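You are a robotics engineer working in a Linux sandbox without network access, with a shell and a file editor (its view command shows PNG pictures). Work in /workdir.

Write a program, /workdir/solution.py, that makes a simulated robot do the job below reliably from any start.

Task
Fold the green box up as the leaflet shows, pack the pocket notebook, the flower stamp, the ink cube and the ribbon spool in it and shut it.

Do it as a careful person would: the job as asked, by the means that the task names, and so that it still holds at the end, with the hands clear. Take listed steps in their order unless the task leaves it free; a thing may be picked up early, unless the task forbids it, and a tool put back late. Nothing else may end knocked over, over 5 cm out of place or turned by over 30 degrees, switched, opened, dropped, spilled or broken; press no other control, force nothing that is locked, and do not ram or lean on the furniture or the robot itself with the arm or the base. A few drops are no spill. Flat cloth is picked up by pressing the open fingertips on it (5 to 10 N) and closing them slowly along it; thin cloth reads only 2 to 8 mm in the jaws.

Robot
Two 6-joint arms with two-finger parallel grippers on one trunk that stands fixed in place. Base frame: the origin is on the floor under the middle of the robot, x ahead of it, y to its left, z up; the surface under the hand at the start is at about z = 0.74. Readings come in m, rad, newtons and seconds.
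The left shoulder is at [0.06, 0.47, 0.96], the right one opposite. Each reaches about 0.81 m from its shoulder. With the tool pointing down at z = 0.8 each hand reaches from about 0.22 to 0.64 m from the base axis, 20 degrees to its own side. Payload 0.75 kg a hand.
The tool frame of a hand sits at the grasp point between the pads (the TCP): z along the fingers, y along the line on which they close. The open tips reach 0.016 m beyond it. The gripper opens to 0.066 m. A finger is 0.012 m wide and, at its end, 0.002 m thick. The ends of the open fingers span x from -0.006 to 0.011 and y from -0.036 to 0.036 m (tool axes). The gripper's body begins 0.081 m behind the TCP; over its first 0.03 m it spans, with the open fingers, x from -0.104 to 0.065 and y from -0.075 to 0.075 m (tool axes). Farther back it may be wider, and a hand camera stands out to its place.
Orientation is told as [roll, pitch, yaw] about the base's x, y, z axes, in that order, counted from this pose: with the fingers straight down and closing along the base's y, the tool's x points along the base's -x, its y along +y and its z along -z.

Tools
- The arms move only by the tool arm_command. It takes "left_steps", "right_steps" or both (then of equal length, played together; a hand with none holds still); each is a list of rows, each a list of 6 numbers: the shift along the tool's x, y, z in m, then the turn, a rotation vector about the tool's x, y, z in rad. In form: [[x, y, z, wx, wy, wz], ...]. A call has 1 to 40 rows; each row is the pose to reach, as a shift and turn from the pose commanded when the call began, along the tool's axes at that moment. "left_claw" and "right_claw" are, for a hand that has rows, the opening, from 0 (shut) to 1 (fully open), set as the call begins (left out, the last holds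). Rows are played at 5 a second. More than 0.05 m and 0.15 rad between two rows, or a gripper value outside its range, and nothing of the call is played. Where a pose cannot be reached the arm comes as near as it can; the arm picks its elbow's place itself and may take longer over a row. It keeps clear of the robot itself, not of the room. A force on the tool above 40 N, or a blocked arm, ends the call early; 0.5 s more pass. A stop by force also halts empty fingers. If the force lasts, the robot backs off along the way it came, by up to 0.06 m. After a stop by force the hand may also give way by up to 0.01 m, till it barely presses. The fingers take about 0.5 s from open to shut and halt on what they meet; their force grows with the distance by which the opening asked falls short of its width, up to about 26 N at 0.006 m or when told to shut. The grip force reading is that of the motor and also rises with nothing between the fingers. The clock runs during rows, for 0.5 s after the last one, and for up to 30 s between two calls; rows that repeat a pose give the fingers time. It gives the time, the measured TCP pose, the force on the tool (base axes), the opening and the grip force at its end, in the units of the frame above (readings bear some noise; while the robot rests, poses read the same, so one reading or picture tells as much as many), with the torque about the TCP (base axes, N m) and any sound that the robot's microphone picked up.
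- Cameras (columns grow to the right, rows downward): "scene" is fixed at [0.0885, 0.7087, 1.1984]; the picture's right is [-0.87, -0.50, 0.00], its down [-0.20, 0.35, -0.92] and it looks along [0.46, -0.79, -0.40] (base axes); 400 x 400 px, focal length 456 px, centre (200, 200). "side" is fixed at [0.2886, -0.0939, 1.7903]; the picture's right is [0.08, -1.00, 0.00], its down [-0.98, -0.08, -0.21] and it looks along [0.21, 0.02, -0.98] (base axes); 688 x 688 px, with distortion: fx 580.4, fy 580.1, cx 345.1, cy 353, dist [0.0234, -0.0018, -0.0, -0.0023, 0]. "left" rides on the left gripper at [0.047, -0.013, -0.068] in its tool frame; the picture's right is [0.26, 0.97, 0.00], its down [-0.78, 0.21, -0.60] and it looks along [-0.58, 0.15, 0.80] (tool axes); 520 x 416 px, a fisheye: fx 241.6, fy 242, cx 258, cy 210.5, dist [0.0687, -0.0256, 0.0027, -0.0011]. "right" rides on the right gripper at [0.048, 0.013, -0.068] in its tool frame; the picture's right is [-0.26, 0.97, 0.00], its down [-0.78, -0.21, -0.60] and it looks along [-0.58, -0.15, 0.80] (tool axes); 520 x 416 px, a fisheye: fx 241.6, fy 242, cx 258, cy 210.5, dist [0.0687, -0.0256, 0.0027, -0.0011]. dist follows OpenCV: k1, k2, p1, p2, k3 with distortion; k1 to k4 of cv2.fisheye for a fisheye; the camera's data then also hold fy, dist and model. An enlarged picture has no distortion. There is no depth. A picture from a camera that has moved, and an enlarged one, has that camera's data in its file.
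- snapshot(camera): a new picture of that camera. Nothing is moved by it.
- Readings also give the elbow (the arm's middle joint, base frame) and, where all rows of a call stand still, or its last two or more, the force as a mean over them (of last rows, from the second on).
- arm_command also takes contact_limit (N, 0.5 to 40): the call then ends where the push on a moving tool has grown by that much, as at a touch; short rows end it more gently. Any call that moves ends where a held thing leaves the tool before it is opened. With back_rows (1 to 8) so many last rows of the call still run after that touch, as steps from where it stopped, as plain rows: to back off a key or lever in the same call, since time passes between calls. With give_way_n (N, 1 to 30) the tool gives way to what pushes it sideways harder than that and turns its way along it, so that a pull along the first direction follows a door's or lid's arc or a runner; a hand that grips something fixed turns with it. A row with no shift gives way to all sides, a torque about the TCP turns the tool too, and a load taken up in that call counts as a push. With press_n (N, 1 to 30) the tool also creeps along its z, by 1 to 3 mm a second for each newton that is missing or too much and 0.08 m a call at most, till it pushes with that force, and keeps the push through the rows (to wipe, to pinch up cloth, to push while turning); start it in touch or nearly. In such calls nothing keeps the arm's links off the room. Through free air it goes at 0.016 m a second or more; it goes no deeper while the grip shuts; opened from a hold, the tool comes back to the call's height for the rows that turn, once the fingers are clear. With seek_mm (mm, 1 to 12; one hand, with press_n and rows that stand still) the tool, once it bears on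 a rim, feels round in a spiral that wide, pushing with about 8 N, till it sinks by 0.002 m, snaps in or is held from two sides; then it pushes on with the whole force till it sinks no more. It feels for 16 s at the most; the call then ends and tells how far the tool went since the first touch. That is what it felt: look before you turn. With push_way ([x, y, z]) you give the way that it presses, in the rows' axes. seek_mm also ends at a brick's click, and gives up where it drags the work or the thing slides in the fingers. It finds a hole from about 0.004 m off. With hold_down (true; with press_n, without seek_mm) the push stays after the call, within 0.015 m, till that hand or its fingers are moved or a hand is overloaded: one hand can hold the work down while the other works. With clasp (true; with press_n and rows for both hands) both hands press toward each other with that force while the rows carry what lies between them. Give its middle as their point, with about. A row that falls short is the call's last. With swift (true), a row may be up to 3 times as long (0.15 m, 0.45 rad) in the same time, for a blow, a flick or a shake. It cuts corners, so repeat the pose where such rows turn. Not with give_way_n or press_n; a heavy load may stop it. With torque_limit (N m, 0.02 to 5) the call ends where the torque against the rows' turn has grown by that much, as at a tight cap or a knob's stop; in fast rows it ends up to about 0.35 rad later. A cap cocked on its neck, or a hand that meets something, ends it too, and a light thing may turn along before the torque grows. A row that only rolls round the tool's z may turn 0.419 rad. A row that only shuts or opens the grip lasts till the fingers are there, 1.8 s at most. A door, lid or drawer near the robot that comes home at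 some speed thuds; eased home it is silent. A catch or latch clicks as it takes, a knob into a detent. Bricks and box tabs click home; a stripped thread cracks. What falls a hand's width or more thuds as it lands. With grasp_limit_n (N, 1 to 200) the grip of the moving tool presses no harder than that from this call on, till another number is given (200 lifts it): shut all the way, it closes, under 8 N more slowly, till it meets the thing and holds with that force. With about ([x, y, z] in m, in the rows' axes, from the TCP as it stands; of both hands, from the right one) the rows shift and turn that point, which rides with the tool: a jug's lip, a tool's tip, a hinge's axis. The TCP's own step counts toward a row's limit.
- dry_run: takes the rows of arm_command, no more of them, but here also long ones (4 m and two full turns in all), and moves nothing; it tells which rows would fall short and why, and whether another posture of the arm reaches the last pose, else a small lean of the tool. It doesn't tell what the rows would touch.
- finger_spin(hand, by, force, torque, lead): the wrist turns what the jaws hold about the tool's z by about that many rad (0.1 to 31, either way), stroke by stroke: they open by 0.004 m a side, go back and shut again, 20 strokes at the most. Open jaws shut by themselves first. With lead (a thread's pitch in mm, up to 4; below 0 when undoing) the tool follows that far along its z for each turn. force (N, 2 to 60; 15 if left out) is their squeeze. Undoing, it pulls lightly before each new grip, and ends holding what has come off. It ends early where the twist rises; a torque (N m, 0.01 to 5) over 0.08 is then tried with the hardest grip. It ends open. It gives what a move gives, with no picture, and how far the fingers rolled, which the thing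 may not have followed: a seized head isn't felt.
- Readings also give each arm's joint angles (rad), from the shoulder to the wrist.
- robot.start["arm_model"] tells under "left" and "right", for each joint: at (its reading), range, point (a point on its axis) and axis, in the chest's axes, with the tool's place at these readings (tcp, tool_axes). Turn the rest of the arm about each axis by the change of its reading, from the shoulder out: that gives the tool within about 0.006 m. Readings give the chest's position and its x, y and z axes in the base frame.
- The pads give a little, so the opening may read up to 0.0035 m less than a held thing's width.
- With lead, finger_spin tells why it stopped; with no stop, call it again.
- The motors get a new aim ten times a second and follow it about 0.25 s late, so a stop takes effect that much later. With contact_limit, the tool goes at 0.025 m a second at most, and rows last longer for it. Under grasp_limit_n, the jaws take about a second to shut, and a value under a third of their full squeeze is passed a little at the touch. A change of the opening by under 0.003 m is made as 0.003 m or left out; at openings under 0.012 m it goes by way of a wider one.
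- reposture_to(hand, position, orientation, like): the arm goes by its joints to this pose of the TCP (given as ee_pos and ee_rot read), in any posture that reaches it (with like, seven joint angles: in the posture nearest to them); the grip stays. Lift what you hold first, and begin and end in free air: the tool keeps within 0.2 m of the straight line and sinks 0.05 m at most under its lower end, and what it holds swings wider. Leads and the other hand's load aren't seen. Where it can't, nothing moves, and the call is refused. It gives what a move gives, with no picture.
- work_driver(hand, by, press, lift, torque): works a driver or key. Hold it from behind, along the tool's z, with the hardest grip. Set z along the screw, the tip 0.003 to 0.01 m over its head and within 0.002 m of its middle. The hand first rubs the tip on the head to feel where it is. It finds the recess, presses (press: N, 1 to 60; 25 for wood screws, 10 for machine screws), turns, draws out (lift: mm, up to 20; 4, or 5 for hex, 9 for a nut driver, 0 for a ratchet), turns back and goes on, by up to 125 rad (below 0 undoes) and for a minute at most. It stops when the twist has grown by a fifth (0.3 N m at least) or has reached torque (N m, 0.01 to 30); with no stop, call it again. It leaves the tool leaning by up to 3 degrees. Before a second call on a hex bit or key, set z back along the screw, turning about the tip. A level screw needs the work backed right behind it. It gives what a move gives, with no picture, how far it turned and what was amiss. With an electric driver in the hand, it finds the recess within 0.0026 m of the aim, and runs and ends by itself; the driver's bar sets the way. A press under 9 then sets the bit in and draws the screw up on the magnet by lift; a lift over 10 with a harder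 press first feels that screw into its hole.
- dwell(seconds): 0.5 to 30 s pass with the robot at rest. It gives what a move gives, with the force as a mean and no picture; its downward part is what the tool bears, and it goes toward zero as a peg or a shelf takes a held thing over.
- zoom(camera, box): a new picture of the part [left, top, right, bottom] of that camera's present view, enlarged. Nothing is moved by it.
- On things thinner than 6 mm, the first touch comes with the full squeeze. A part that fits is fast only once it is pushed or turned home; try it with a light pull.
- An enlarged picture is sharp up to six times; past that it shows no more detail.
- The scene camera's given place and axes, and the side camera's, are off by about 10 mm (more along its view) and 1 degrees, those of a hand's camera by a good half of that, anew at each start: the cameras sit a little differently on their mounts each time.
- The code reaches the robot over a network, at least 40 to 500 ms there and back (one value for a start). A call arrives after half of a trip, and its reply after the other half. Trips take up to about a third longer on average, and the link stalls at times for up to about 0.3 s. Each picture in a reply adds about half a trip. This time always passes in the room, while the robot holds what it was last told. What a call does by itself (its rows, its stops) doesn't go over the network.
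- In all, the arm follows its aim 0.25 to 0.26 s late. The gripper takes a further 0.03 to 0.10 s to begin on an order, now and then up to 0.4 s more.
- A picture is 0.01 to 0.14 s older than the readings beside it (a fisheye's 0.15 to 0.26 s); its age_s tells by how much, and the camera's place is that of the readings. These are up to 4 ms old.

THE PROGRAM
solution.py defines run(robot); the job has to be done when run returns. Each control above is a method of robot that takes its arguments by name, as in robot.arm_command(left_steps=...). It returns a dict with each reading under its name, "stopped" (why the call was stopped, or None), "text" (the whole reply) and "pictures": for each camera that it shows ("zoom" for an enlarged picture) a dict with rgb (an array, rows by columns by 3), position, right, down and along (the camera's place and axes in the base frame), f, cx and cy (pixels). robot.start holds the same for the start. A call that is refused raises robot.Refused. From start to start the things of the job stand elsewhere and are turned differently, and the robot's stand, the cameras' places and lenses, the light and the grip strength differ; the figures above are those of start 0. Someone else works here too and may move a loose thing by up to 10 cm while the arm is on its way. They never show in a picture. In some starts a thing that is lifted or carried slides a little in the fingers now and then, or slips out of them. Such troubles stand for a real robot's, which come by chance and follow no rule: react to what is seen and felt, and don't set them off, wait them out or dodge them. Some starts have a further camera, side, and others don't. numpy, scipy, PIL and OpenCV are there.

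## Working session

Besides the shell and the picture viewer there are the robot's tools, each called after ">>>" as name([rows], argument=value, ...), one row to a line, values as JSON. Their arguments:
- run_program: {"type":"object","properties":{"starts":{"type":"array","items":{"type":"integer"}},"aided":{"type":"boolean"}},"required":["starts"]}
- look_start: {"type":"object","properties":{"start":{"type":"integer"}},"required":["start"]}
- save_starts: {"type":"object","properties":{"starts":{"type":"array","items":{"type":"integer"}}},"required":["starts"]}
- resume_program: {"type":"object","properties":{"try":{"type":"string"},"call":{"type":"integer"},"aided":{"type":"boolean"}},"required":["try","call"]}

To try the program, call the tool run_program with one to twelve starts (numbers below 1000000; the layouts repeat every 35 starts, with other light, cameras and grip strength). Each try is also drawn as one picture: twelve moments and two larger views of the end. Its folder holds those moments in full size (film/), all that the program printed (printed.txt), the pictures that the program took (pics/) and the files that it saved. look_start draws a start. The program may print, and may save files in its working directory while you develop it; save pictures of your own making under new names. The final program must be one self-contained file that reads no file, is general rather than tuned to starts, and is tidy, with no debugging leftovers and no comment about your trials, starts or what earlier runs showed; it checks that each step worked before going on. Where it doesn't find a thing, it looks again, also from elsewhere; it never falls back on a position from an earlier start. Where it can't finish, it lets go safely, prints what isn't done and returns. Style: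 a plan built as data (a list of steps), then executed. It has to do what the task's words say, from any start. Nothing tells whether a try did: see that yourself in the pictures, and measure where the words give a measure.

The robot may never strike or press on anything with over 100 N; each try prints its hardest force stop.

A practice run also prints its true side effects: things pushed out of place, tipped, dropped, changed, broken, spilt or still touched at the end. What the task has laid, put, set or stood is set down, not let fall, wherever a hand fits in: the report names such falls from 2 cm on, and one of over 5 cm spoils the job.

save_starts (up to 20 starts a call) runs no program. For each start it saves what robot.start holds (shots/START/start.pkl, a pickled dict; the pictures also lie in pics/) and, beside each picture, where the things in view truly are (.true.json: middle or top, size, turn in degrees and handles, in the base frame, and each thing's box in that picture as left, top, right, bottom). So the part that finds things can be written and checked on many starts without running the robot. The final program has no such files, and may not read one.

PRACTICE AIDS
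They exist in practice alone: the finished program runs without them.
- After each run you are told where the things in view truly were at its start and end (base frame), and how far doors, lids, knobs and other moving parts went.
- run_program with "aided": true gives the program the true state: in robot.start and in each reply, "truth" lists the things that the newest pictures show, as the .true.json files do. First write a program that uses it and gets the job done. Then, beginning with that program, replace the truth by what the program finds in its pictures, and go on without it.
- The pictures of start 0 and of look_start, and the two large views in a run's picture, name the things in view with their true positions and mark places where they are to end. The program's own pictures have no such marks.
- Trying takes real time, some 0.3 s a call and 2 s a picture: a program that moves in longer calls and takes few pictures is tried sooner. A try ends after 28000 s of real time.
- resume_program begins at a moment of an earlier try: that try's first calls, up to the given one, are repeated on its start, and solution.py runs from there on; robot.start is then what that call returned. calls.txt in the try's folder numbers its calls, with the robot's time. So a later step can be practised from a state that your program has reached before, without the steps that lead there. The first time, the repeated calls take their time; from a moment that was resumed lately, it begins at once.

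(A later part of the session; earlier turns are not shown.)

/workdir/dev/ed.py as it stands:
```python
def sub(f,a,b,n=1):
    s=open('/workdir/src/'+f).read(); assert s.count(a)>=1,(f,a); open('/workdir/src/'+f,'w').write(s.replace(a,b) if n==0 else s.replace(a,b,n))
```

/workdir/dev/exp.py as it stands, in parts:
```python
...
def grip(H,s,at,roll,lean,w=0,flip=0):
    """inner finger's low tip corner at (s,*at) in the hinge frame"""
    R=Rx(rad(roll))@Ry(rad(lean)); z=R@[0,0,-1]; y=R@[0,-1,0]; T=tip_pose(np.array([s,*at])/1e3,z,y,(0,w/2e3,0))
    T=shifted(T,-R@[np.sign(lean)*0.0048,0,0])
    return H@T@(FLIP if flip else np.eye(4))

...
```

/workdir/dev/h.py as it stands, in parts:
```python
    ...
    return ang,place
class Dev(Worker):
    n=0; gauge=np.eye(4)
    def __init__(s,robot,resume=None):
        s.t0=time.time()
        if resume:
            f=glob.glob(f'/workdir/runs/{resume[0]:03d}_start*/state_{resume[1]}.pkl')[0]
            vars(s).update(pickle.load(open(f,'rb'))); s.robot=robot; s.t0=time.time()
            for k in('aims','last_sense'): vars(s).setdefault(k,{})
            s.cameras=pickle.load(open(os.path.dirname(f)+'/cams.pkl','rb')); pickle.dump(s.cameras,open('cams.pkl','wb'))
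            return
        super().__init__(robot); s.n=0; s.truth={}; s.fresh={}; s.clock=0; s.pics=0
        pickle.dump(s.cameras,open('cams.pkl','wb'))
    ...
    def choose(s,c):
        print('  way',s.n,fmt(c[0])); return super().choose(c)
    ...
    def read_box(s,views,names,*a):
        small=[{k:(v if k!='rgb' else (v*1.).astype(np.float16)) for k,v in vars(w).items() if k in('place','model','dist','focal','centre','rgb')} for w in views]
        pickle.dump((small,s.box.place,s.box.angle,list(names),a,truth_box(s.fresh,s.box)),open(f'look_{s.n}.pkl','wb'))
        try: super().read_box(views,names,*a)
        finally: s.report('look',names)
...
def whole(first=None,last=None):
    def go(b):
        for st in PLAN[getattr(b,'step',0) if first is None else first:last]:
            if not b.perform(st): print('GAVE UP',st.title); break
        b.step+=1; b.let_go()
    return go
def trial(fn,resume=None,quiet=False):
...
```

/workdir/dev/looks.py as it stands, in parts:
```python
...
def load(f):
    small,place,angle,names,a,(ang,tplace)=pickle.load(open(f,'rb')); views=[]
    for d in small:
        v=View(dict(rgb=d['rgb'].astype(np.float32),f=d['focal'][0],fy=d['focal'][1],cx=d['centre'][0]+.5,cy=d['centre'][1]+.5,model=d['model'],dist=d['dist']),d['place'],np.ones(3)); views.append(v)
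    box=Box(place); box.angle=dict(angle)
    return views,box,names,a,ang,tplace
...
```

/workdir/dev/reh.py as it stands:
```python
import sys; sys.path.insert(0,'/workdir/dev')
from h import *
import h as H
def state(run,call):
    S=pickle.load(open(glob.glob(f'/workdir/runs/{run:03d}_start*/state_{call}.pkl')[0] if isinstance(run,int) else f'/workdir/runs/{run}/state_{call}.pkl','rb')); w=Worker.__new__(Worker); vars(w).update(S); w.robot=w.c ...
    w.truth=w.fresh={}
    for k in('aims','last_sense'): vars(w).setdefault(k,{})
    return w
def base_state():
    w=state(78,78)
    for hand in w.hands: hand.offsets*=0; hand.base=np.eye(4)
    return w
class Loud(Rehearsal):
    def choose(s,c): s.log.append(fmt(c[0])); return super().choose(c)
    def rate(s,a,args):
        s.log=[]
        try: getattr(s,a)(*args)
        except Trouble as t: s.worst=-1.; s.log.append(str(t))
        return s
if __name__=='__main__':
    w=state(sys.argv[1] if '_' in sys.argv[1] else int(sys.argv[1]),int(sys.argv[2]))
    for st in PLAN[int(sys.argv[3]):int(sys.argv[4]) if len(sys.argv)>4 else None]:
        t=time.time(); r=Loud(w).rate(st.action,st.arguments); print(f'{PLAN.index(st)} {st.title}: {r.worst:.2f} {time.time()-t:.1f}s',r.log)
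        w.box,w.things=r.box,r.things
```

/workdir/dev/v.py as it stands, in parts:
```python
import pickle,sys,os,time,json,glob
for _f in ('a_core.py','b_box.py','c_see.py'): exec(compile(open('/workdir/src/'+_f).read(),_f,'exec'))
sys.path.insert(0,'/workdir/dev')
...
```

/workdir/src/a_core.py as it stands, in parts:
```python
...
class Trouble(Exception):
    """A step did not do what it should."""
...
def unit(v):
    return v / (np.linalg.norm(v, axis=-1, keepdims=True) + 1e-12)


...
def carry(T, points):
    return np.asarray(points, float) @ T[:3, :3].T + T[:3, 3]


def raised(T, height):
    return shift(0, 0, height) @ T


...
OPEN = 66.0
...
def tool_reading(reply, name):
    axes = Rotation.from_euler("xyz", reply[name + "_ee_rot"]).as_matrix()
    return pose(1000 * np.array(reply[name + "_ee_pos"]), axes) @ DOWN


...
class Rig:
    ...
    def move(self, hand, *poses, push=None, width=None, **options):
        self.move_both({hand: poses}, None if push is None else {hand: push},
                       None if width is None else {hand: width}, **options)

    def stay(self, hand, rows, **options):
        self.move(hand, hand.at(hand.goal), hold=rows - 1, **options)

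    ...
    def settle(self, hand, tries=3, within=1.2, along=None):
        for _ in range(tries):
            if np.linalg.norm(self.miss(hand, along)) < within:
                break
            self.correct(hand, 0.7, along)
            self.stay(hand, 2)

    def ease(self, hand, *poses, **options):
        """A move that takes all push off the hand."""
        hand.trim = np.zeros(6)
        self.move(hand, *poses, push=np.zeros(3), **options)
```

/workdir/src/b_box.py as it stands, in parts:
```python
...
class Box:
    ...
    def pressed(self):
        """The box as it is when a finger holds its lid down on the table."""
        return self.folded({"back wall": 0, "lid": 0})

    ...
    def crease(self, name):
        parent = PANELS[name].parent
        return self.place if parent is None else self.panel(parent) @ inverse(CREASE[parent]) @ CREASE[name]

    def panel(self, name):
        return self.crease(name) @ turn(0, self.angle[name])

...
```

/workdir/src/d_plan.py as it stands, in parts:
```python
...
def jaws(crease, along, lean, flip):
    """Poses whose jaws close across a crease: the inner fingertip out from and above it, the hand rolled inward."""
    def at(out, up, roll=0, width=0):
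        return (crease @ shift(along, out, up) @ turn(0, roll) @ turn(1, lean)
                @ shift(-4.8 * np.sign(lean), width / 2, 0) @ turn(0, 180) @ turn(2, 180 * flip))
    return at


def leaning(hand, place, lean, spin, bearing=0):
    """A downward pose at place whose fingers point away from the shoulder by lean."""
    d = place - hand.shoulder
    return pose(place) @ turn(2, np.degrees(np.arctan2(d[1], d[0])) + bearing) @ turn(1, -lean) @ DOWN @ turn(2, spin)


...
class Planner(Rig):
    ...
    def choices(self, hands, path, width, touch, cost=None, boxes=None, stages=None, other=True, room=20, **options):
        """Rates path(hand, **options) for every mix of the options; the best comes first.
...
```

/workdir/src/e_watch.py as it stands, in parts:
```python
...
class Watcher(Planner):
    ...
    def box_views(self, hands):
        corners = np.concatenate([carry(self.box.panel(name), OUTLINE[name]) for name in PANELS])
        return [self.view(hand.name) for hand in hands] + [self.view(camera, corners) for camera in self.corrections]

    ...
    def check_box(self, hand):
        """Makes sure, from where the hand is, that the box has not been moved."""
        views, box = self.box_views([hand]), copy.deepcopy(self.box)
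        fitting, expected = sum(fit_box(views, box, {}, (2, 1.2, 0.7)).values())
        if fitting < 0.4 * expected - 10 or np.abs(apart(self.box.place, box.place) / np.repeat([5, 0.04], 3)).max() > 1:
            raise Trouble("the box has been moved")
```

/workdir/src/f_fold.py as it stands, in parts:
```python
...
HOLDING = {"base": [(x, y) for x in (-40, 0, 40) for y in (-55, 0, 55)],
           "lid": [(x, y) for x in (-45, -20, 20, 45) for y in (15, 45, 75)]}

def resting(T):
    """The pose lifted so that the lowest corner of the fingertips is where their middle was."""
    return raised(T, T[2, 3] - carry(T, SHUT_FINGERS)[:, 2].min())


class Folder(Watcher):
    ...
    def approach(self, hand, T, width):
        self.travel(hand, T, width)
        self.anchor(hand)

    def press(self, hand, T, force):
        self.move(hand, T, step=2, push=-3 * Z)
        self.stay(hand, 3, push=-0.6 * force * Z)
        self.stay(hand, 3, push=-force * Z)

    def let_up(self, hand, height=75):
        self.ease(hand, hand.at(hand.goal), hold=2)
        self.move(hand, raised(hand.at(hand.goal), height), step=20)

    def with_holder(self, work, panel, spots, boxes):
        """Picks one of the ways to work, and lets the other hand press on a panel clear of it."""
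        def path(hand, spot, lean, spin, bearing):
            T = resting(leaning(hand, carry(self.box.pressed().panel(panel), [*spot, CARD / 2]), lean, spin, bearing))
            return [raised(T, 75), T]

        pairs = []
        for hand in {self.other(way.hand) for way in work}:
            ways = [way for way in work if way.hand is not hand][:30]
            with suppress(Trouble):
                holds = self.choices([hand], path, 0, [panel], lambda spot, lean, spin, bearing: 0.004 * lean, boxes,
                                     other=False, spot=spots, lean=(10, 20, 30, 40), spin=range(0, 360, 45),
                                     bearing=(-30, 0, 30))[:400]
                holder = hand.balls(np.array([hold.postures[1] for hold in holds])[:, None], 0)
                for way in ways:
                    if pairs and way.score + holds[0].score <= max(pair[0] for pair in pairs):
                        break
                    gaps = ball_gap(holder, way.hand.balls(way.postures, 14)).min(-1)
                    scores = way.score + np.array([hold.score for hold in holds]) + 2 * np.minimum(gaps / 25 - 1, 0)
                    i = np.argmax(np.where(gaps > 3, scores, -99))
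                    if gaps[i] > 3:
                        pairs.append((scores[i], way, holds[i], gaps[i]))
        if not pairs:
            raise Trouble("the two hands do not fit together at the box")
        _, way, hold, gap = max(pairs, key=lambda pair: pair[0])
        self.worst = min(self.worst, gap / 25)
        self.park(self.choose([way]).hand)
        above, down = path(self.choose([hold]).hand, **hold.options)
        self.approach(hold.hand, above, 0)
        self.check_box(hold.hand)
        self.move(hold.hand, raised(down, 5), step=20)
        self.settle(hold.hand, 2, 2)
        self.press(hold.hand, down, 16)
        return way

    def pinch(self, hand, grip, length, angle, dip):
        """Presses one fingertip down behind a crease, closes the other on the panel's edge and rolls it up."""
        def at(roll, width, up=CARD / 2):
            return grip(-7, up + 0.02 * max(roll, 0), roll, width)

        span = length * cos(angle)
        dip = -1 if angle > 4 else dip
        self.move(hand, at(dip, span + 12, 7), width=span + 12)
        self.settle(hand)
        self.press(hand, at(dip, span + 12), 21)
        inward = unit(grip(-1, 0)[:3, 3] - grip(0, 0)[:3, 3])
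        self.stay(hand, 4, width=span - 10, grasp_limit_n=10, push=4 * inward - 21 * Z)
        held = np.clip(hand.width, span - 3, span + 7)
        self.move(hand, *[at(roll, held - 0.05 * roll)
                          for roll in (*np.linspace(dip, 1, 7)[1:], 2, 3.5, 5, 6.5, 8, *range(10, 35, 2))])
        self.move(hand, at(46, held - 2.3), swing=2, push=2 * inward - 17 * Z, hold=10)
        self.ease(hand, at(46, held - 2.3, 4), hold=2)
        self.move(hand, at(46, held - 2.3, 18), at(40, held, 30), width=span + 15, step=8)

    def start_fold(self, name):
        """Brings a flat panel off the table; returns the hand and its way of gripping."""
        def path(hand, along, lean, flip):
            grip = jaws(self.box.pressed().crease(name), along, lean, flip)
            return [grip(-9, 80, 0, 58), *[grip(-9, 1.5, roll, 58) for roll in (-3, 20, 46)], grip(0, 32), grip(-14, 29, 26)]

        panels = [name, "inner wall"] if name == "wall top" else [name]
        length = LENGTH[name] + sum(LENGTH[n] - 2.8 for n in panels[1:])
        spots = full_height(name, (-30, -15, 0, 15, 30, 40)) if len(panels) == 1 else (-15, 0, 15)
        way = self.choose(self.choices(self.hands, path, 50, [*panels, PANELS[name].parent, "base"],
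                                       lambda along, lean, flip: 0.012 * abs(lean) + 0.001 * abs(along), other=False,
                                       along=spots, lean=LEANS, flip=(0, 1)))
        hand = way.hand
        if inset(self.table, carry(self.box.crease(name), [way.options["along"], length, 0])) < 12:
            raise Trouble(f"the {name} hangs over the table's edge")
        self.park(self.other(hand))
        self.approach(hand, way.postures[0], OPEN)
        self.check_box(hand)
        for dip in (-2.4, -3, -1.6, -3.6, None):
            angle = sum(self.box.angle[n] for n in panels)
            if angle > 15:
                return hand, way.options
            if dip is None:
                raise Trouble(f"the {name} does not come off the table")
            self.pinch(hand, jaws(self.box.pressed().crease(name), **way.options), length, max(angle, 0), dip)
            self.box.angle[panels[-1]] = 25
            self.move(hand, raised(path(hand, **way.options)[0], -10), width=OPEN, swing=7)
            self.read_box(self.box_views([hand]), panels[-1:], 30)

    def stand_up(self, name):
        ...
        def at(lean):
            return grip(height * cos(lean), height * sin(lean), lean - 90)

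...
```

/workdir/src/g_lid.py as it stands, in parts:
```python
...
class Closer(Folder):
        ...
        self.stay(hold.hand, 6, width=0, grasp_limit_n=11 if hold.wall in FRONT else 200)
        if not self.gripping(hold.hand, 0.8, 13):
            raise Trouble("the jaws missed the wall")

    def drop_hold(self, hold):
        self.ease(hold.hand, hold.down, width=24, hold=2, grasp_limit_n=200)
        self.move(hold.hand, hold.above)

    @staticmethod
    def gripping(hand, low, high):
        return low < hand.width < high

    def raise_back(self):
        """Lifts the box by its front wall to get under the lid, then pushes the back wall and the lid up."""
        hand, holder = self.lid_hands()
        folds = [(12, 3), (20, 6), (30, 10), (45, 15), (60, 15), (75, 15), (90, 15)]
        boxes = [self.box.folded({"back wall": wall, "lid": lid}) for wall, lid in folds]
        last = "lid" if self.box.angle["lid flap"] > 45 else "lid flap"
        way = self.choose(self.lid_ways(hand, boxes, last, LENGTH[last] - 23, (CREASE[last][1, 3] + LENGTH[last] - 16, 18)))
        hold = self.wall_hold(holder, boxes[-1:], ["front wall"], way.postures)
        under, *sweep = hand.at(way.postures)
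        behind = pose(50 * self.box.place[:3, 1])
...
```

View /workdir/dev/m.png

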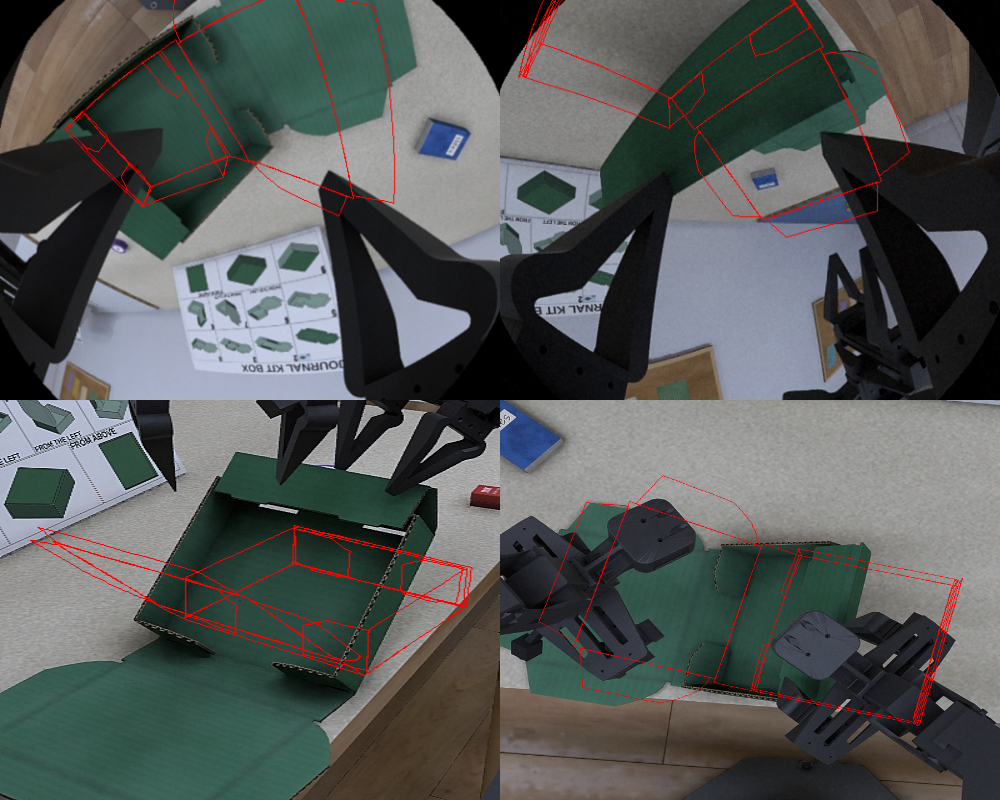

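```bash
cd /workdir; cat > /tmp/e2.py <<'E'
import sys; sys.path.insert(0,'/workdir/dev')
from ed import sub
s=open('/workdir/src/f_fold.py').read()
a=s.index('    def with_holder'); b=s.index('        pairs = []')
s=s[:a]+'''    def holds(self, hand, panel, spots, boxes, other):
        """The ways to press on one of the spots of a lying panel: from above it, down on it."""
        def path(hand, spot, lean, spin, bearing):
            T = resting(leaning(hand, carry(self.box.pressed().panel(panel), [*spot, CARD / 2]), lean, spin, bearing))
            return [raised(T, 75), T]

        return self.choices([hand], path, 0, [panel], lambda spot, lean, spin, bearing: 0.004 * lean, boxes, other=other,
                            spot=spots, lean=(10, 20, 30, 40), spin=range(0, 360, 45), bearing=(-30, 0, 30))

    def hold_down(self, hold, check=True):
        hand = self.choose([hold]).hand
        above, down = hand.at(hold.postures)
        self.approach(hand, above, 0)
        if check:
            self.check_box(hand)
        self.move(hand, raised(down, 5), step=20)
        self.settle(hand, 2, 2)
        self.press(hand, down, 16)

    def with_holder(self, work, panel, spots, boxes):
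        """Picks one of the ways to work, and lets the other hand press on a panel clear of it."""
'''+s[b:]
open('/workdir/src/f_fold.py','w').write(s)
sub('f_fold.py','''                holds = self.choices([hand], path, 0, [panel], lambda spot, lean, spin, bearing: 0.004 * lean, boxes,
                                     other=False, spot=spots, lean=(10, 20, 30, 40), spin=range(0, 360, 45),
                                     bearing=(-30, 0, 30))[:400]
''','''                holds = self.holds(hand, panel, spots, boxes, False)[:400]
''')
sub('f_fold.py','''        above, down = path(self.choose([hold]).hand, **hold.options)
        self.approach(hold.hand, above, 0)
        self.check_box(hold.hand)
        self.move(hold.hand, raised(down, 5), step=20)
        self.settle(hold.hand, 2, 2)
        self.press(hold.hand, down, 16)
        return way
''','''        self.hold_down(hold)
        return way
''')
sub('f_fold.py','''        self.press(hand, at(dip, span + 12), 21)
        inward = unit(grip(-1, 0)[:3, 3] - grip(0, 0)[:3, 3])
        self.stay(hand, 4, width=span - 10, grasp_limit_n=10, push=4 * inward - 21 * Z)
        held = np.clip(hand.width, span - 3, span + 7)
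        self.move(hand, *[at(roll, held - 0.05 * roll)
                          for roll in (*np.linspace(dip, 1, 7)[1:], 2, 3.5, 5, 6.5, 8, *range(10, 35, 2))])
        self.move(hand, at(46, held - 2.3), swing=2, push=2 * inward - 17 * Z, hold=10)
''','''        self.press(hand, at(dip, span + 12), P1)
        inward = unit(grip(-1, 0)[:3, 3] - grip(0, 0)[:3, 3])
        self.stay(hand, 4, width=span - 10, grasp_limit_n=10, push=4 * inward - P1 * Z)
        held = np.clip(hand.width, span - 3, span + 7)
        self.move(hand, *[at(roll, held - 0.05 * roll)
                          for roll in (*np.linspace(dip, 1, 7)[1:], 2, 3.5, 5, 6.5, 8, *range(10, 35, 2))],
                  push=4 * inward - P2 * Z)
        self.move(hand, at(46, held - 2.3), swing=2, push=2 * inward - P3 * Z, hold=10)
''')
sub('f_fold.py','def resting(T):','P1, P2, P3 = 21, 21, 17\n\n\ndef resting(T):')
sub('f_fold.py','''            self.pinch(hand, jaws(self.box.pressed().crease(name), **way.options), length, max(angle, 0), dip)
            self.box.angle[panels[-1]] = 25
            self.move(hand, raised(path(hand, **way.options)[0], -10), width=OPEN, swing=7)
            self.read_box(self.box_views([hand]), panels[-1:], 30)
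''','''            grip = jaws(self.box.pressed().crease(name), **way.options)
            self.pinch(hand, grip, length, max(angle, 0), dip)
            self.move(hand, grip(-9, 70, 0, 58), width=OPEN, swing=7)
            self.box.angle[panels[-1]] = 25
            self.check_fingertip(hand, grip, name, panels[-1])

    def check_fingertip(self, hand, grip, name, folded):
        """Reads a pinched crease. If the card hangs on the fingertip, sets it down and pulls the finger out of it."""
        before = self.box
        with suppress(Trouble):
            self.read_box(self.box_views([hand]), [folded], 30)
            if self.box.crease(name)[2, 3] < before.crease(name)[2, 3] + 25:
                return
        self.box, panel = before, "lid" if "lid" in name else "base"
        self.move(hand, grip(-7, 2, 3, OPEN), step=8)
        hold = min(self.holds(self.other(hand), panel, HOLDING[panel], None, True),
                   key=lambda hold: np.linalg.norm((hold.hand.at(hold.postures[1]) - hand.at())[:3, 3]) / 150 - hold.score)
        self.hold_down(hold, check=False)
        self.move(hand, grip(-7, 30, 3, OPEN), step=3)
        self.move(hand, grip(-7, 70, 0, OPEN))
        self.let_up(hold.hand)
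        raise Trouble("the card clung to a fingertip")
''')
s=open('/workdir/dev/h.py').read()
s=s.replace('''            f=glob.glob(f'/workdir/runs/{resume[0]:03d}_start*/state_{resume[1]}.pkl')[0]
''','''            f=find_state(robot,resume); print('resumed',f)
''').replace('''class Dev(Worker):''','''def find_state(robot,resume):
    """resume: (run,call) or a list of such; the one whose readings match robot.start"""
    best=[]
    for run,call in ([resume] if isinstance(resume,tuple) else resume):
        for f in glob.glob(f'/workdir/runs/{run:03d}_start*/state_{call}.pkl'):
            S=pickle.load(open(f,'rb')); best.append((sum(np.abs(h.reading-tool_reading(robot.start,h.name)).sum() for h in S['hands']),f))
    return min(best)[1]
class Dev(Worker):''')
open('/workdir/dev/h.py','w').write(s)
E
python3 /tmp/e2.py; python3 dev/reh.py 101 900 17 27
cat > solution.py <<'E'
import sys; sys.path.insert(0,'/workdir/dev'); from h import *
def go(b):
    b.probe=None
    whole(17,18)(b)
run=trial(go,(101,900))
E
```

```text
17 lift the right lid wing: 0.21 0.1s ['l 0.21 al=-30,le=-8,fl=1']
18 fold the right lid wing: 0.64 0.6s ['l 0.64 al=-40,le=10,sp=315', 'r 0.92 sp=(-45, 15),le=20,sp=90,be=0']
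19 lift the lid flap: 0.72 0.2s ['l 0.72 al=-15,le=0,fl=0']
20 fold the lid flap: 0.92 0.7s ['l 1.00 al=0,le=0,sp=135', 'r 0.92 sp=(-45, 15),le=20,sp=90,be=0']
21 raise the lid again: 0.86 0.7s ['l 0.90 al=25,le=40,sw=0,sp=0', 'r 0.86 wa=front wall,al=60,le=15,fl=0']
22 pack the pocket notebook: 0.04 0.3s ['l 0.04 go=0,si=0,le=25,fl=1']
23 pack the ribbon spool: 0.97 0.3s ['r 0.97 go=0,si=330,le=0,fl=0']
24 pack the flower stamp: -1.00 0.0s ['no grip takes the flower stamp where it belongs']
25 pack the ink cube: 0.97 0.2s ['r 0.97 go=0,si=0,le=0,fl=0']
26 shut the lid: 0.74 1.2s ['l 1.00 al=0,le=40,sw=0,sp=0', 'r 0.74 wa=front wall,al=60,le=40,fl=0', 'r 1.00 le=50,sw=0,sp=0']
```

>>> resume_program(try="101_start0", call=900, aided=true)

```text
start 0: the program ran to its end; ended at 1624 s after 73 calls; force stops 0; side effects: none; picture: runs/103_start0/film.png
truly, at the start (base frame, m): green box middle [0.487, -0.109, 0.741], turned -1.0 degrees; pocket notebook middle [0.627, 0.297, 0.748], turned -35.0 degrees; green box inside top [0.487, -0.107, 0.743], turned -1.0 degrees; flower stamp middle [0.43, 0.277, 0.75], turned 10.0 degrees; ink cube middle [0.37, -0.438, 0.75], turned -88.0 degrees; ribbon spool middle [0.558, -0.429, 0.749], turned -169.0 degrees; green box left front ear middle [0.376, -0.215, 0.741], turned to -0.0 degrees (shut 90.0, open 0.0); green box left side middle [0.377, -0.108, 0.741], turned to 0.0 degrees (shut 90.0, open 0.0); green box front wall middle [0.486, -0.214, 0.741], turned to -0.0 degrees (shut 90.0, open 0.0); green box wall top middle [0.486, -0.241, 0.741], turned to -0.0 degrees (shut 90.0, open 0.0); green box inner wall middle [0.485, -0.268, 0.741], turned to 0.0 degrees (shut 90.0, open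 0.0); green box left lid wing middle [0.39, 0.101, 0.741], turned to 0.0 degrees (shut 90.0, open 0.0); green box left back ear middle [0.379, -0.003, 0.741], turned to 0.0 degrees (shut 90.0, open 0.0); green box back wall middle [0.489, -0.004, 0.741], turned to -0.0 degrees (shut 90.0, open 0.0); green box right front ear middle [0.596, -0.218, 0.741], turned to -0.0 degrees (shut 90.0, open 0.0); green box lid middle [0.49, 0.096, 0.741], turned to 0.0 degrees (shut 90.0, open 0.0)
truly, at the end (base frame, m): green box middle [0.406, -0.089, 0.741], turned 2.0 degrees; pocket notebook middle [0.627, 0.297, 0.748], turned -35.0 degrees; green box inside top [0.405, -0.087, 0.743], turned 2.0 degrees; flower stamp middle [0.43, 0.278, 0.75], turned 9.0 degrees; ink cube middle [0.37, -0.438, 0.75], turned -88.0 degrees; ribbon spool middle [0.558, -0.429, 0.749], turned -169.0 degrees
truly, parts that move: green box left front ear turns from 90 (shut) to 0 (open) degrees: -0 at the start, -0 to 89.6 on the way, 89.6 at the end; green box left side turns from 90 (shut) to 0 (open) degrees: 0 at the start, 0 to 90.3 on the way, 90.3 at the end; green box front wall turns from 90 (shut) to 0 (open) degrees: -0 at the start, -0 to 89.6 on the way, 89.6 at the end; green box wall top turns from 90 (shut) to 0 (open) degrees: -0 at the start, -0 to 77 on the way, 76.9 at the end; green box inner wall turns from 90 (shut) to 0 (open) degrees: 0 at the start, 0 to 102 on the way, 102 at the end; green box left lid wing turns from 90 (shut) to 0 (open) degrees: 0 at the start, 0 to 96.4 on the way, 96.1 at the end; green box left back ear turns from 90 (shut) to 0 (open) degrees: 0 at the start, 0 to 88.6 on the way, 88.3 at the end; green box back wall turns from 90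 (shut) to 0 (open) degrees: -0 at the start, -0 to 6.9 on the way, 6.9 at the end
resumed /workdir/runs/101_start0/state_900.pkl
#17 lift the right lid wing [900 p189 1500s real 0 cpu 1]
  slide (410,-80,0.0)
  way 900 r 1.00 wa=left side,al=0,le=0,fl=0
  look 923 (412,-81,-0.1) err(-0.7,-0.3,0.1) wt=83/77 iw=98/102
  way 923 l 0.87 al=-15,le=0,fl=1
  look 944 (408,-84,2.8) err(-1.1,-1.2,0.0) iw=98/102 rlw=17/16
  look 963 (404,-83,2.4) err(0.1,-0.3,0.0) wt=83/77 rlw=66/64
end [973 p206 1624s real 69 cpu 10]
```

```bash
cd /workdir; grep -E "pinch|stand_up" runs/103*/trace.txt | cut -c1-110; cat > solution.py <<'E'
import sys; sys.path.insert(0,'/workdir/dev'); from h import *
import h
def go(b):
    h.P1,h.P2,h.P3=30,30,28
    whole(17,18)(b)
run=trial(go,(101,900))
E
```

```text
931 1550s pinch:91<start_fold:129 | l* [98 220 5] m[-3 0 -1] F[-11 8 3] w51 g0
932 1550s settle:355<pinch:92 | l* [100 220 5] m[0 0 -1] F[-10 6 2] w51 g0
933 1552s press:33<pinch:93 | l* [100 220 0] m[0 0 -1] F[-6 3 6] w52 g1
934 1553s press:34<pinch:93 | l* [100 220 -1] m[0 0 -1] F[-10 6 11] w51 g0
935 1554s press:35<pinch:93 | l* [101 220 -1] m[0 0 -1] F[1 -1 22] w51 g0
936 1555s pinch:95<start_fold:129 | l* [99 220 -1] m[-2 0 -2] F[-8 6 24] w48 g10
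937 1562s pinch:97<start_fold:129 | l* [93 222 12] m[0 2 -3] F[11 -7 15] w36 g10
938 1566s pinch:100<start_fold:129 | l* [88 222 12] m[-2 2 -6] F[7 -3 12] w29 g0
939 1567s pinch:101<start_fold:129 | l* [89 222 18] m[-2 2 -3] F[3 -4 -8] w28 g0
940 1569s pinch:102<start_fold:129 | l* [92 219 45] m[-1 -1 -1] F[-1 0 -5] w54 g0
941 1571s start_fold:130<stand_up:153 | l* [101 221 68] m[-1 1 -2] F[-12 8 0] w66 g0
945 1574s stand_up:161<perform:183 | l* [103 220 11] m[-1 0 0] F[3 -2 3] w55 g0
946 1575s stand_up:162<perform:183 | l* [103 221 1] m[-1 1 -1] F[3 -2 3] w55 g0
947 1576s settle:355<stand_up:163 | l* [103 221 0] m[-1 1 -1] F[-12 9 3] w55 g0
948 1577s settle:355<stand_up:163 | l* [104 220 2] m[0 0 0] F[-13 9 2] w55 g0
949 1578s stand_up:164<perform:183 | l* [104 221 0] m[0 1 -2] F[-11 9 3] w47 g0
950 1580s stand_up:165<perform:183 | l* [106 220 3] m[2 0 1] F[-8 7 6] w28 g11
951 1583s stand_up:166<perform:183 | l* [83 223 25] m[1 3 -5] F[14 -10 -2] w11 g13
952 1590s stand_up:168<perform:183 | l* [69 220 25] m[-1 0 -2] F[6 -7 -3] w2 g26
953 1593s stand_up:169<perform:183 | l* [82 221 29] m[-2 1 -1] F[-11 9 2] w2 g26
954 1594s stand_up:170<perform:183 | l* [92 220 29] m[-2 0 0] F[-10 8 3] w30 g0
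955 1595s stand_up:172<perform:183 | l* [93 220 83] m[-1 0 -2] F[0 -1 -5] w30 g0
```

>>> resume_program(try="101_start0", call=900, aided=true)

```text
start 0: the program ran to its end; ended at 1627 s after 74 calls; force stops 0; side effects: none; picture: runs/104_start0/film.png
truly, at the start (base frame, m): green box middle [0.487, -0.109, 0.741], turned -1.0 degrees; pocket notebook middle [0.627, 0.297, 0.748], turned -35.0 degrees; green box inside top [0.487, -0.107, 0.743], turned -1.0 degrees; flower stamp middle [0.43, 0.277, 0.75], turned 10.0 degrees; ink cube middle [0.37, -0.438, 0.75], turned -88.0 degrees; ribbon spool middle [0.558, -0.429, 0.749], turned -169.0 degrees; green box left front ear middle [0.376, -0.215, 0.741], turned to -0.0 degrees (shut 90.0, open 0.0); green box left side middle [0.377, -0.108, 0.741], turned to 0.0 degrees (shut 90.0, open 0.0); green box front wall middle [0.486, -0.214, 0.741], turned to -0.0 degrees (shut 90.0, open 0.0); green box wall top middle [0.486, -0.241, 0.741], turned to -0.0 degrees (shut 90.0, open 0.0); green box inner wall middle [0.485, -0.268, 0.741], turned to 0.0 degrees (shut 90.0, open 0.0); green box left lid wing middle [0.39, 0.101, 0.741], turned to 0.0 degrees (shut 90.0, open 0.0); green box left back ear middle [0.379, -0.003, 0.741], turned to 0.0 degrees (shut 90.0, open 0.0); green box back wall middle [0.489, -0.004, 0.741], turned to -0.0 degrees (shut 90.0, open 0.0); green box right front ear middle [0.596, -0.218, 0.741], turned to -0.0 degrees (shut 90.0, open 0.0); green box lid middle [0.49, 0.096, 0.741], turned to 0.0 degrees (shut 90.0, open 0.0)
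truly, at the end (base frame, m): green box middle [0.406, -0.088, 0.741], turned 1.0 degrees; pocket notebook middle [0.627, 0.297, 0.748], turned -35.0 degrees; green box inside top [0.406, -0.086, 0.743], turned 1.0 degrees; flower stamp middle [0.43, 0.278, 0.75], turned 9.0 degrees; ink cube middle [0.37, -0.438, 0.75], turned -88.0 degrees; ribbon spool middle [0.558, -0.429, 0.749], turned -169.0 degrees
truly, parts that move: green box left front ear turns from 90 (shut) to 0 (open) degrees: -0 at the start, -0 to 89.6 on the way, 89.6 at the end; green box left side turns from 90 (shut) to 0 (open) degrees: 0 at the start, 0 to 90.3 on the way, 90.3 at the end; green box front wall turns from 90 (shut) to 0 (open) degrees: -0 at the start, -0 to 89.6 on the way, 89.6 at the end; green box wall top turns from 90 (shut) to 0 (open) degrees: -0 at the start, -0 to 77 on the way, 76.9 at the end; green box inner wall turns from 90 (shut) to 0 (open) degrees: 0 at the start, 0 to 102 on the way, 102 at the end; green box left lid wing turns from 90 (shut) to 0 (open) degrees: 0 at the start, 0 to 96.4 on the way, 96.2 at the end; green box left back ear turns from 90 (shut) to 0 (open) degrees: 0 at the start, 0 to 88.6 on the way, 88.4 at the end; green box back wall turns from 90 (shut) to 0 (open) degrees: -0 at the start, -0 to 5.8 on the way, 5.8 at the end
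resumed /workdir/runs/101_start0/state_900.pkl
#17 lift the right lid wing [900 p189 1500s real 0 cpu 1]
  slide (410,-80,0.0)
  way 900 r 1.00 wa=left side,al=0,le=0,fl=0
  look 921 (410,-82,-0.1) err(-0.7,-0.4,-0.1) wt=83/77 iw=98/102
  way 921 l 0.84 al=-15,le=0,fl=1
  TEXT 939 stopped in row 3 (left hand): the held thing left the tool
  look 945 (407,-81,2.1) err(-1.2,-0.6,-0.0) iw=98/102 rlw=25/24
  look 964 (404,-82,1.4) err(0.0,-0.3,0.0) wt=83/77 rlw=66/64
end [974 p206 1627s real 75 cpu 11]
```

```bash
cd /workdir; grep -E "pinch" runs/104*/trace.txt | cut -c1-110;  grep -E "pinch" runs/101*/trace.txt | cut -c1-110 | head -14
```

```text
929 1547s pinch:91<start_fold:129 | l* [100 218 7] m[-1 -2 1] F[-7 5 2] w51 g0
930 1548s settle:355<pinch:92 | l* [99 219 4] m[-2 -1 -2] F[-13 8 2] w51 g0
931 1549s settle:355<pinch:92 | l* [100 221 5] m[0 1 -1] F[7 -6 -4] w51 g0
932 1550s settle:355<pinch:92 | l* [102 220 7] m[1 0 2] F[-2 1 -4] w51 g0
933 1552s press:33<pinch:93 | l* [102 221 0] m[1 1 -1] F[-6 4 4] w51 g0
934 1553s press:34<pinch:93 | l* [102 221 -1] m[1 1 -1] F[3 -3 16] w51 g0
935 1554s press:35<pinch:93 | l* [102 221 -1] m[1 1 -2] F[-4 3 32] w50 g0
936 1555s pinch:95<start_fold:129 | l* [99 221 -2] m[-1 1 -2] F[-4 3 35] w45 g10
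937 1561s pinch:97<start_fold:129 | l* [92 222 13] m[-1 2 -2] F[13 -10 21] w42 g8
938 1565s pinch:100<start_fold:129 | l* [91 222 14] m[1 2 -4] F[10 -6 27] w37 g9
939 1566s pinch:101<start_fold:129 | l* [89 223 18] m[-1 3 -2] F[-1 1 0] w31 g0
940 1567s pinch:101<start_fold:129 | l* [88 223 18] m[-2 3 -2] F[3 -3 -4] w31 g0
941 1568s pinch:102<start_fold:129 | l* [91 221 42] m[-1 1 -4] F[0 -1 -5] w54 g0
793 1309s pinch:80<start_fold:116 | l* [-100 221 7] m[0 1 1] F[2 -1 3] w52 g0
794 1310s settle:355<pinch:81 | l* [-101 221 5] m[-1 1 -1] F[1 -1 3] w52 g0
795 1311s settle:355<pinch:81 | l* [-102 221 5] m[-1 1 -1] F[1 -2 2] w52 g0
796 1312s settle:355<pinch:81 | l* [-101 219 5] m[-1 -1 -1] F[-4 6 1] w52 g0
797 1313s press:30<pinch:82 | l* [-100 218 1] m[0 -2 0] F[-2 1 4] w52 g0
798 1314s press:31<pinch:82 | l* [-101 218 -1] m[0 -2 -1] F[-2 3 7] w52 g1
799 1315s press:32<pinch:82 | l* [-101 218 -1] m[0 -2 -2] F[-2 1 18] w52 g1
800 1316s pinch:84<start_fold:116 | l* [-98 219 -1] m[3 -1 -1] F[-4 2 14] w45 g10
801 1322s pinch:86<start_fold:116 | l* [-96 219 12] m[-3 -1 -3] F[-6 0 19] w39 g8
802 1326s pinch:88<start_fold:116 | l* [-95 219 15] m[-5 -1 -3] F[-13 6 16] w35 g9
803 1328s pinch:89<start_fold:116 | l* [-91 221 20] m[-1 1 0] F[-1 0 0] w30 g0
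804 1329s pinch:89<start_fold:116 | l* [-91 221 20] m[-1 1 0] F[-2 1 -2] w30 g0
805 1330s pinch:90<start_fold:116 | l* [-94 221 42] m[-2 1 -3] F[13 -9 -5] w54 g0
931 1551s pinch:80<start_fold:116 | l* [100 219 7] m[0 -1 1] F[-5 4 3] w51 g0
```

```bash
cd /workdir; cat > /tmp/e3.py <<'E'
import sys; sys.path.insert(0,'/workdir/dev')
from ed import sub
sub('f_fold.py','P1, P2, P3 = 21, 21, 17\n\n\n','')
sub('f_fold.py','span + 12), P1)','span + 12), 25)')
sub('f_fold.py','4 * inward - P1 * Z','4 * inward - 25 * Z')
sub('f_fold.py','''*range(10, 35, 2))],
                  push=4 * inward - P2 * Z)
        self.move(hand, at(46, held - 2.3), swing=2, push=2 * inward - P3 * Z, hold=10)
        self.ease(hand, at(46, held - 2.3, 4), hold=2)
        self.move(hand, at(46, held - 2.3, 18), at(40, held, 30), width=span + 15, step=8)
''','''*range(10, 35, 2))])
        last = 46 if self.gripping(hand, span - 5, OPEN) else 34
        self.move(hand, at(last, held - 2.3), swing=2, push=2 * inward - 20 * Z, hold=8)
        self.ease(hand, at(last, held - 2.3, 4), hold=2)
        self.move(hand, at(last, held - 2.3, 18), at(last - 6, held, 30), width=span + 15, step=8)
''')
sub('g_lid.py','''    @staticmethod
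    def gripping(hand, low, high):
        return low < hand.width < high

''','')
sub('a_core.py','''    @staticmethod
    def miss(''','''    @staticmethod
    def gripping(hand, low, high):
        return low < hand.width < high

    @staticmethod
    def miss(''')
E
python3 /tmp/e3.py;  python3 dev/reh.py 101 900 17 20; cat > solution.py <<'E'
import sys; sys.path.insert(0,'/workdir/dev'); from h import *
run=trial(whole(17),(101,900))
E
```

```text
17 lift the right lid wing: 0.21 0.1s ['l 0.21 al=-30,le=-8,fl=1']
18 fold the right lid wing: 0.64 0.5s ['l 0.64 al=-40,le=10,sp=315', 'r 0.92 sp=(-45, 15),le=20,sp=90,be=0']
19 lift the lid flap: 0.72 0.2s ['l 0.72 al=-15,le=0,fl=0']
```

>>> resume_program(try="101_start0", call=900, aided=true)

```text
start 0: the program ran to its end; ended at 2307 s after 413 calls; force stops 0; side effects: none; picture: runs/105_start0/film.png
truly, at the start (base frame, m): green box middle [0.487, -0.109, 0.741], turned -1.0 degrees; pocket notebook middle [0.627, 0.297, 0.748], turned -35.0 degrees; green box inside top [0.487, -0.107, 0.743], turned -1.0 degrees; flower stamp middle [0.43, 0.277, 0.75], turned 10.0 degrees; ink cube middle [0.37, -0.438, 0.75], turned -88.0 degrees; ribbon spool middle [0.558, -0.429, 0.749], turned -169.0 degrees; green box left front ear middle [0.376, -0.215, 0.741], turned to -0.0 degrees (shut 90.0, open 0.0); green box left side middle [0.377, -0.108, 0.741], turned to 0.0 degrees (shut 90.0, open 0.0); green box front wall middle [0.486, -0.214, 0.741], turned to -0.0 degrees (shut 90.0, open 0.0); green box wall top middle [0.486, -0.241, 0.741], turned to -0.0 degrees (shut 90.0, open 0.0); green box inner wall middle [0.485, -0.268, 0.741], turned to 0.0 degrees (shut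 90.0, open 0.0); green box left lid wing middle [0.39, 0.101, 0.741], turned to 0.0 degrees (shut 90.0, open 0.0); green box left back ear middle [0.379, -0.003, 0.741], turned to 0.0 degrees (shut 90.0, open 0.0); green box back wall middle [0.489, -0.004, 0.741], turned to -0.0 degrees (shut 90.0, open 0.0); green box right front ear middle [0.596, -0.218, 0.741], turned to -0.0 degrees (shut 90.0, open 0.0); green box lid middle [0.49, 0.096, 0.741], turned to 0.0 degrees (shut 90.0, open 0.0)
truly, at the end (base frame, m): green box middle [0.413, -0.025, 0.741], turned -1.0 degrees; pocket notebook middle [0.411, 0.012, 0.751], turned -91.0 degrees; green box inside top [0.413, -0.024, 0.743], turned -1.0 degrees; flower stamp middle [0.359, -0.048, 0.753], turned 179.0 degrees; ink cube middle [0.463, -0.053, 0.753], turned -1.0 degrees; ribbon spool middle [0.41, -0.052, 0.752], turned -162.0 degrees
truly, parts that move: green box left front ear turns from 90 (shut) to 0 (open) degrees: -0 at the start, -0 to 89.7 on the way, 89.6 at the end; green box left side turns from 90 (shut) to 0 (open) degrees: 0 at the start, 0 to 90.3 on the way, 89.8 at the end; green box front wall turns from 90 (shut) to 0 (open) degrees: -0 at the start, -0 to 90.2 on the way, 89.6 at the end; green box wall top turns from 90 (shut) to 0 (open) degrees: -0 at the start, -0 to 77 on the way, 74.2 at the end; green box inner wall turns from 90 (shut) to 0 (open) degrees: 0 at the start, 0 to 104.9 on the way, 104.6 at the end; green box left lid wing turns from 90 (shut) to 0 (open) degrees: 0 at the start, 0 to 96.4 on the way, 95.6 at the end; green box left back ear turns from 90 (shut) to 0 (open) degrees: 0 at the start, 0 to 89.4 on the way, 89.4 at the end; green box back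 wall turns from 90 (shut) to 0 (open) degrees: -0 at the start, -0 to 90.5 on the way, 87.5 at the end
77 rlw=91/90
#19 lift the lid flap [1000 p213 1680s real 118 cpu 19]
  way 1000 l 0.98 al=-15,le=0,fl=0
  TEXT 1017 stopped in row 3 (left hand): the held thing left the tool
  look 1023 (402,-85,2.2) err(-1.0,0.1,0.1) iw=98/102 lf=23/23
  look 1042 (403,-81,2.6) err(0.8,-0.1,0.2) lbe=84/88 wt=83/77 lf=65/64
#20 fold the lid flap [1042 p223 1760s real 173 cpu 28]
  way 1042 l 1.00 al=0,le=0,sp=135
  way 1044 r 0.92 sp=(-45, 15),le=20,sp=90,be=30
  look 1075 (404,-82,2.8) err(0.5,-0.8,0.1) lbe=84/88 wt=83/77 lf=80/80
#21 raise the lid again [1075 p230 1827s real 215 cpu 36]
  way 1075 l 1.00 al=0,le=40,sw=0,sp=0
  way 1075 r 0.86 wa=front wall,al=-60,le=-15,fl=1
  look 1102 (403,-85,3.2) err(0.5,-1.8,0.1) lbe=85/89 fw=92/90 wt=83/76 iw=98/103 bw=41/42 lid=8/7
#22 pack the pocket notebook [1102 p237 1896s real 261 cpu 46]
  slide (410,-50,0.0)
  way 1102 r 1.00 wa=left side,al=0,le=0,fl=0
  look 1124 (410,-48,-0.0) err(-0.3,-0.6,-0.0) wt=82/76 iw=98/103
  way 1124 l 0.71 go=0,si=0,le=15,fl=0
  things 1129 pn(627,298,-35.3) err(-0.0,0.8,-0)
  things 1141 pn(410,-16,89.2) err(-0.5,0.7,0)
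  look 1149 (410,-48,0.0) err(-0.1,-0.4,-0.0) wt=82/76 iw=98/103
#23 pack the ribbon spool [1149 p250 1990s real 314 cpu 59]
  way 1149 r 0.97 go=0,si=60,le=0,fl=0
  things 1154 rs(558,-430,-156.8) err(0.2,-0.9,-3)
  things 1166 rs(412,-78,-50.3) err(1.2,0.8,6)
  look 1174 (410,-48,0.1) err(0.2,-0.2,0.0) wt=82/76 iw=98/103
#24 pack the flower stamp [1174 p256 2034s real 340 cpu 64]
  slide (410,-20,0.0)
  way 1174 r 1.00 wa=left side,al=0,le=0,fl=0
  look 1198 (411,-20,-0.4) err(0.3,0.1,0.1) wt=82/76 iw=98/103
  way 1198 l 0.72 go=1,si=0,le=15,fl=0
  things 1203 fs(430,278,-81.8) err(0.1,0.1,-1)
  things 1215 fs(358,-47,90.7) err(-1.1,-0.2,2)
  look 1223 (410,-21,-0.5) err(-0.1,-0.3,0.4) wt=82/76 iw=98/103
#25 pack the ink cube [1223 p269 2128s real 393 cpu 73]
  way 1223 r 0.85 go=0,si=0,le=8,fl=0
  things 1228 ic(370,-439,-177.8) err(0.1,-0.9,0)
  things 1240 ic(463,-52,177.7) err(0.0,0.3,-1)
  look 1248 (410,-20,-0.6) err(-0.1,-0.4,0.3) wt=82/76 iw=98/103 rlw=92/89
#26 shut the lid [1248 p275 2173s real 417 cpu 77]
  way 1248 l 1.00 al=0,le=40,sw=0,sp=0
  way 1248 r 0.74 wa=front wall,al=60,le=40,fl=0
  look 1276 (411,-21,-0.5) err(0.1,-0.2,0.3) rbe=85/90 wt=82/74 iw=98/105 lid=69/69 rlw=92/89 lf=80/80
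  way 1276 r 1.00 le=50,sw=0,sp=0
  look 1307 (411,-19,-0.5) err(0.2,-0.5,0.3) wt=82/74 iw=98/105 bw=89/88 lid=90/94 rlw=92/89 lf=90/85
end [1313 p285 2307s real 500 cpu 86]
```

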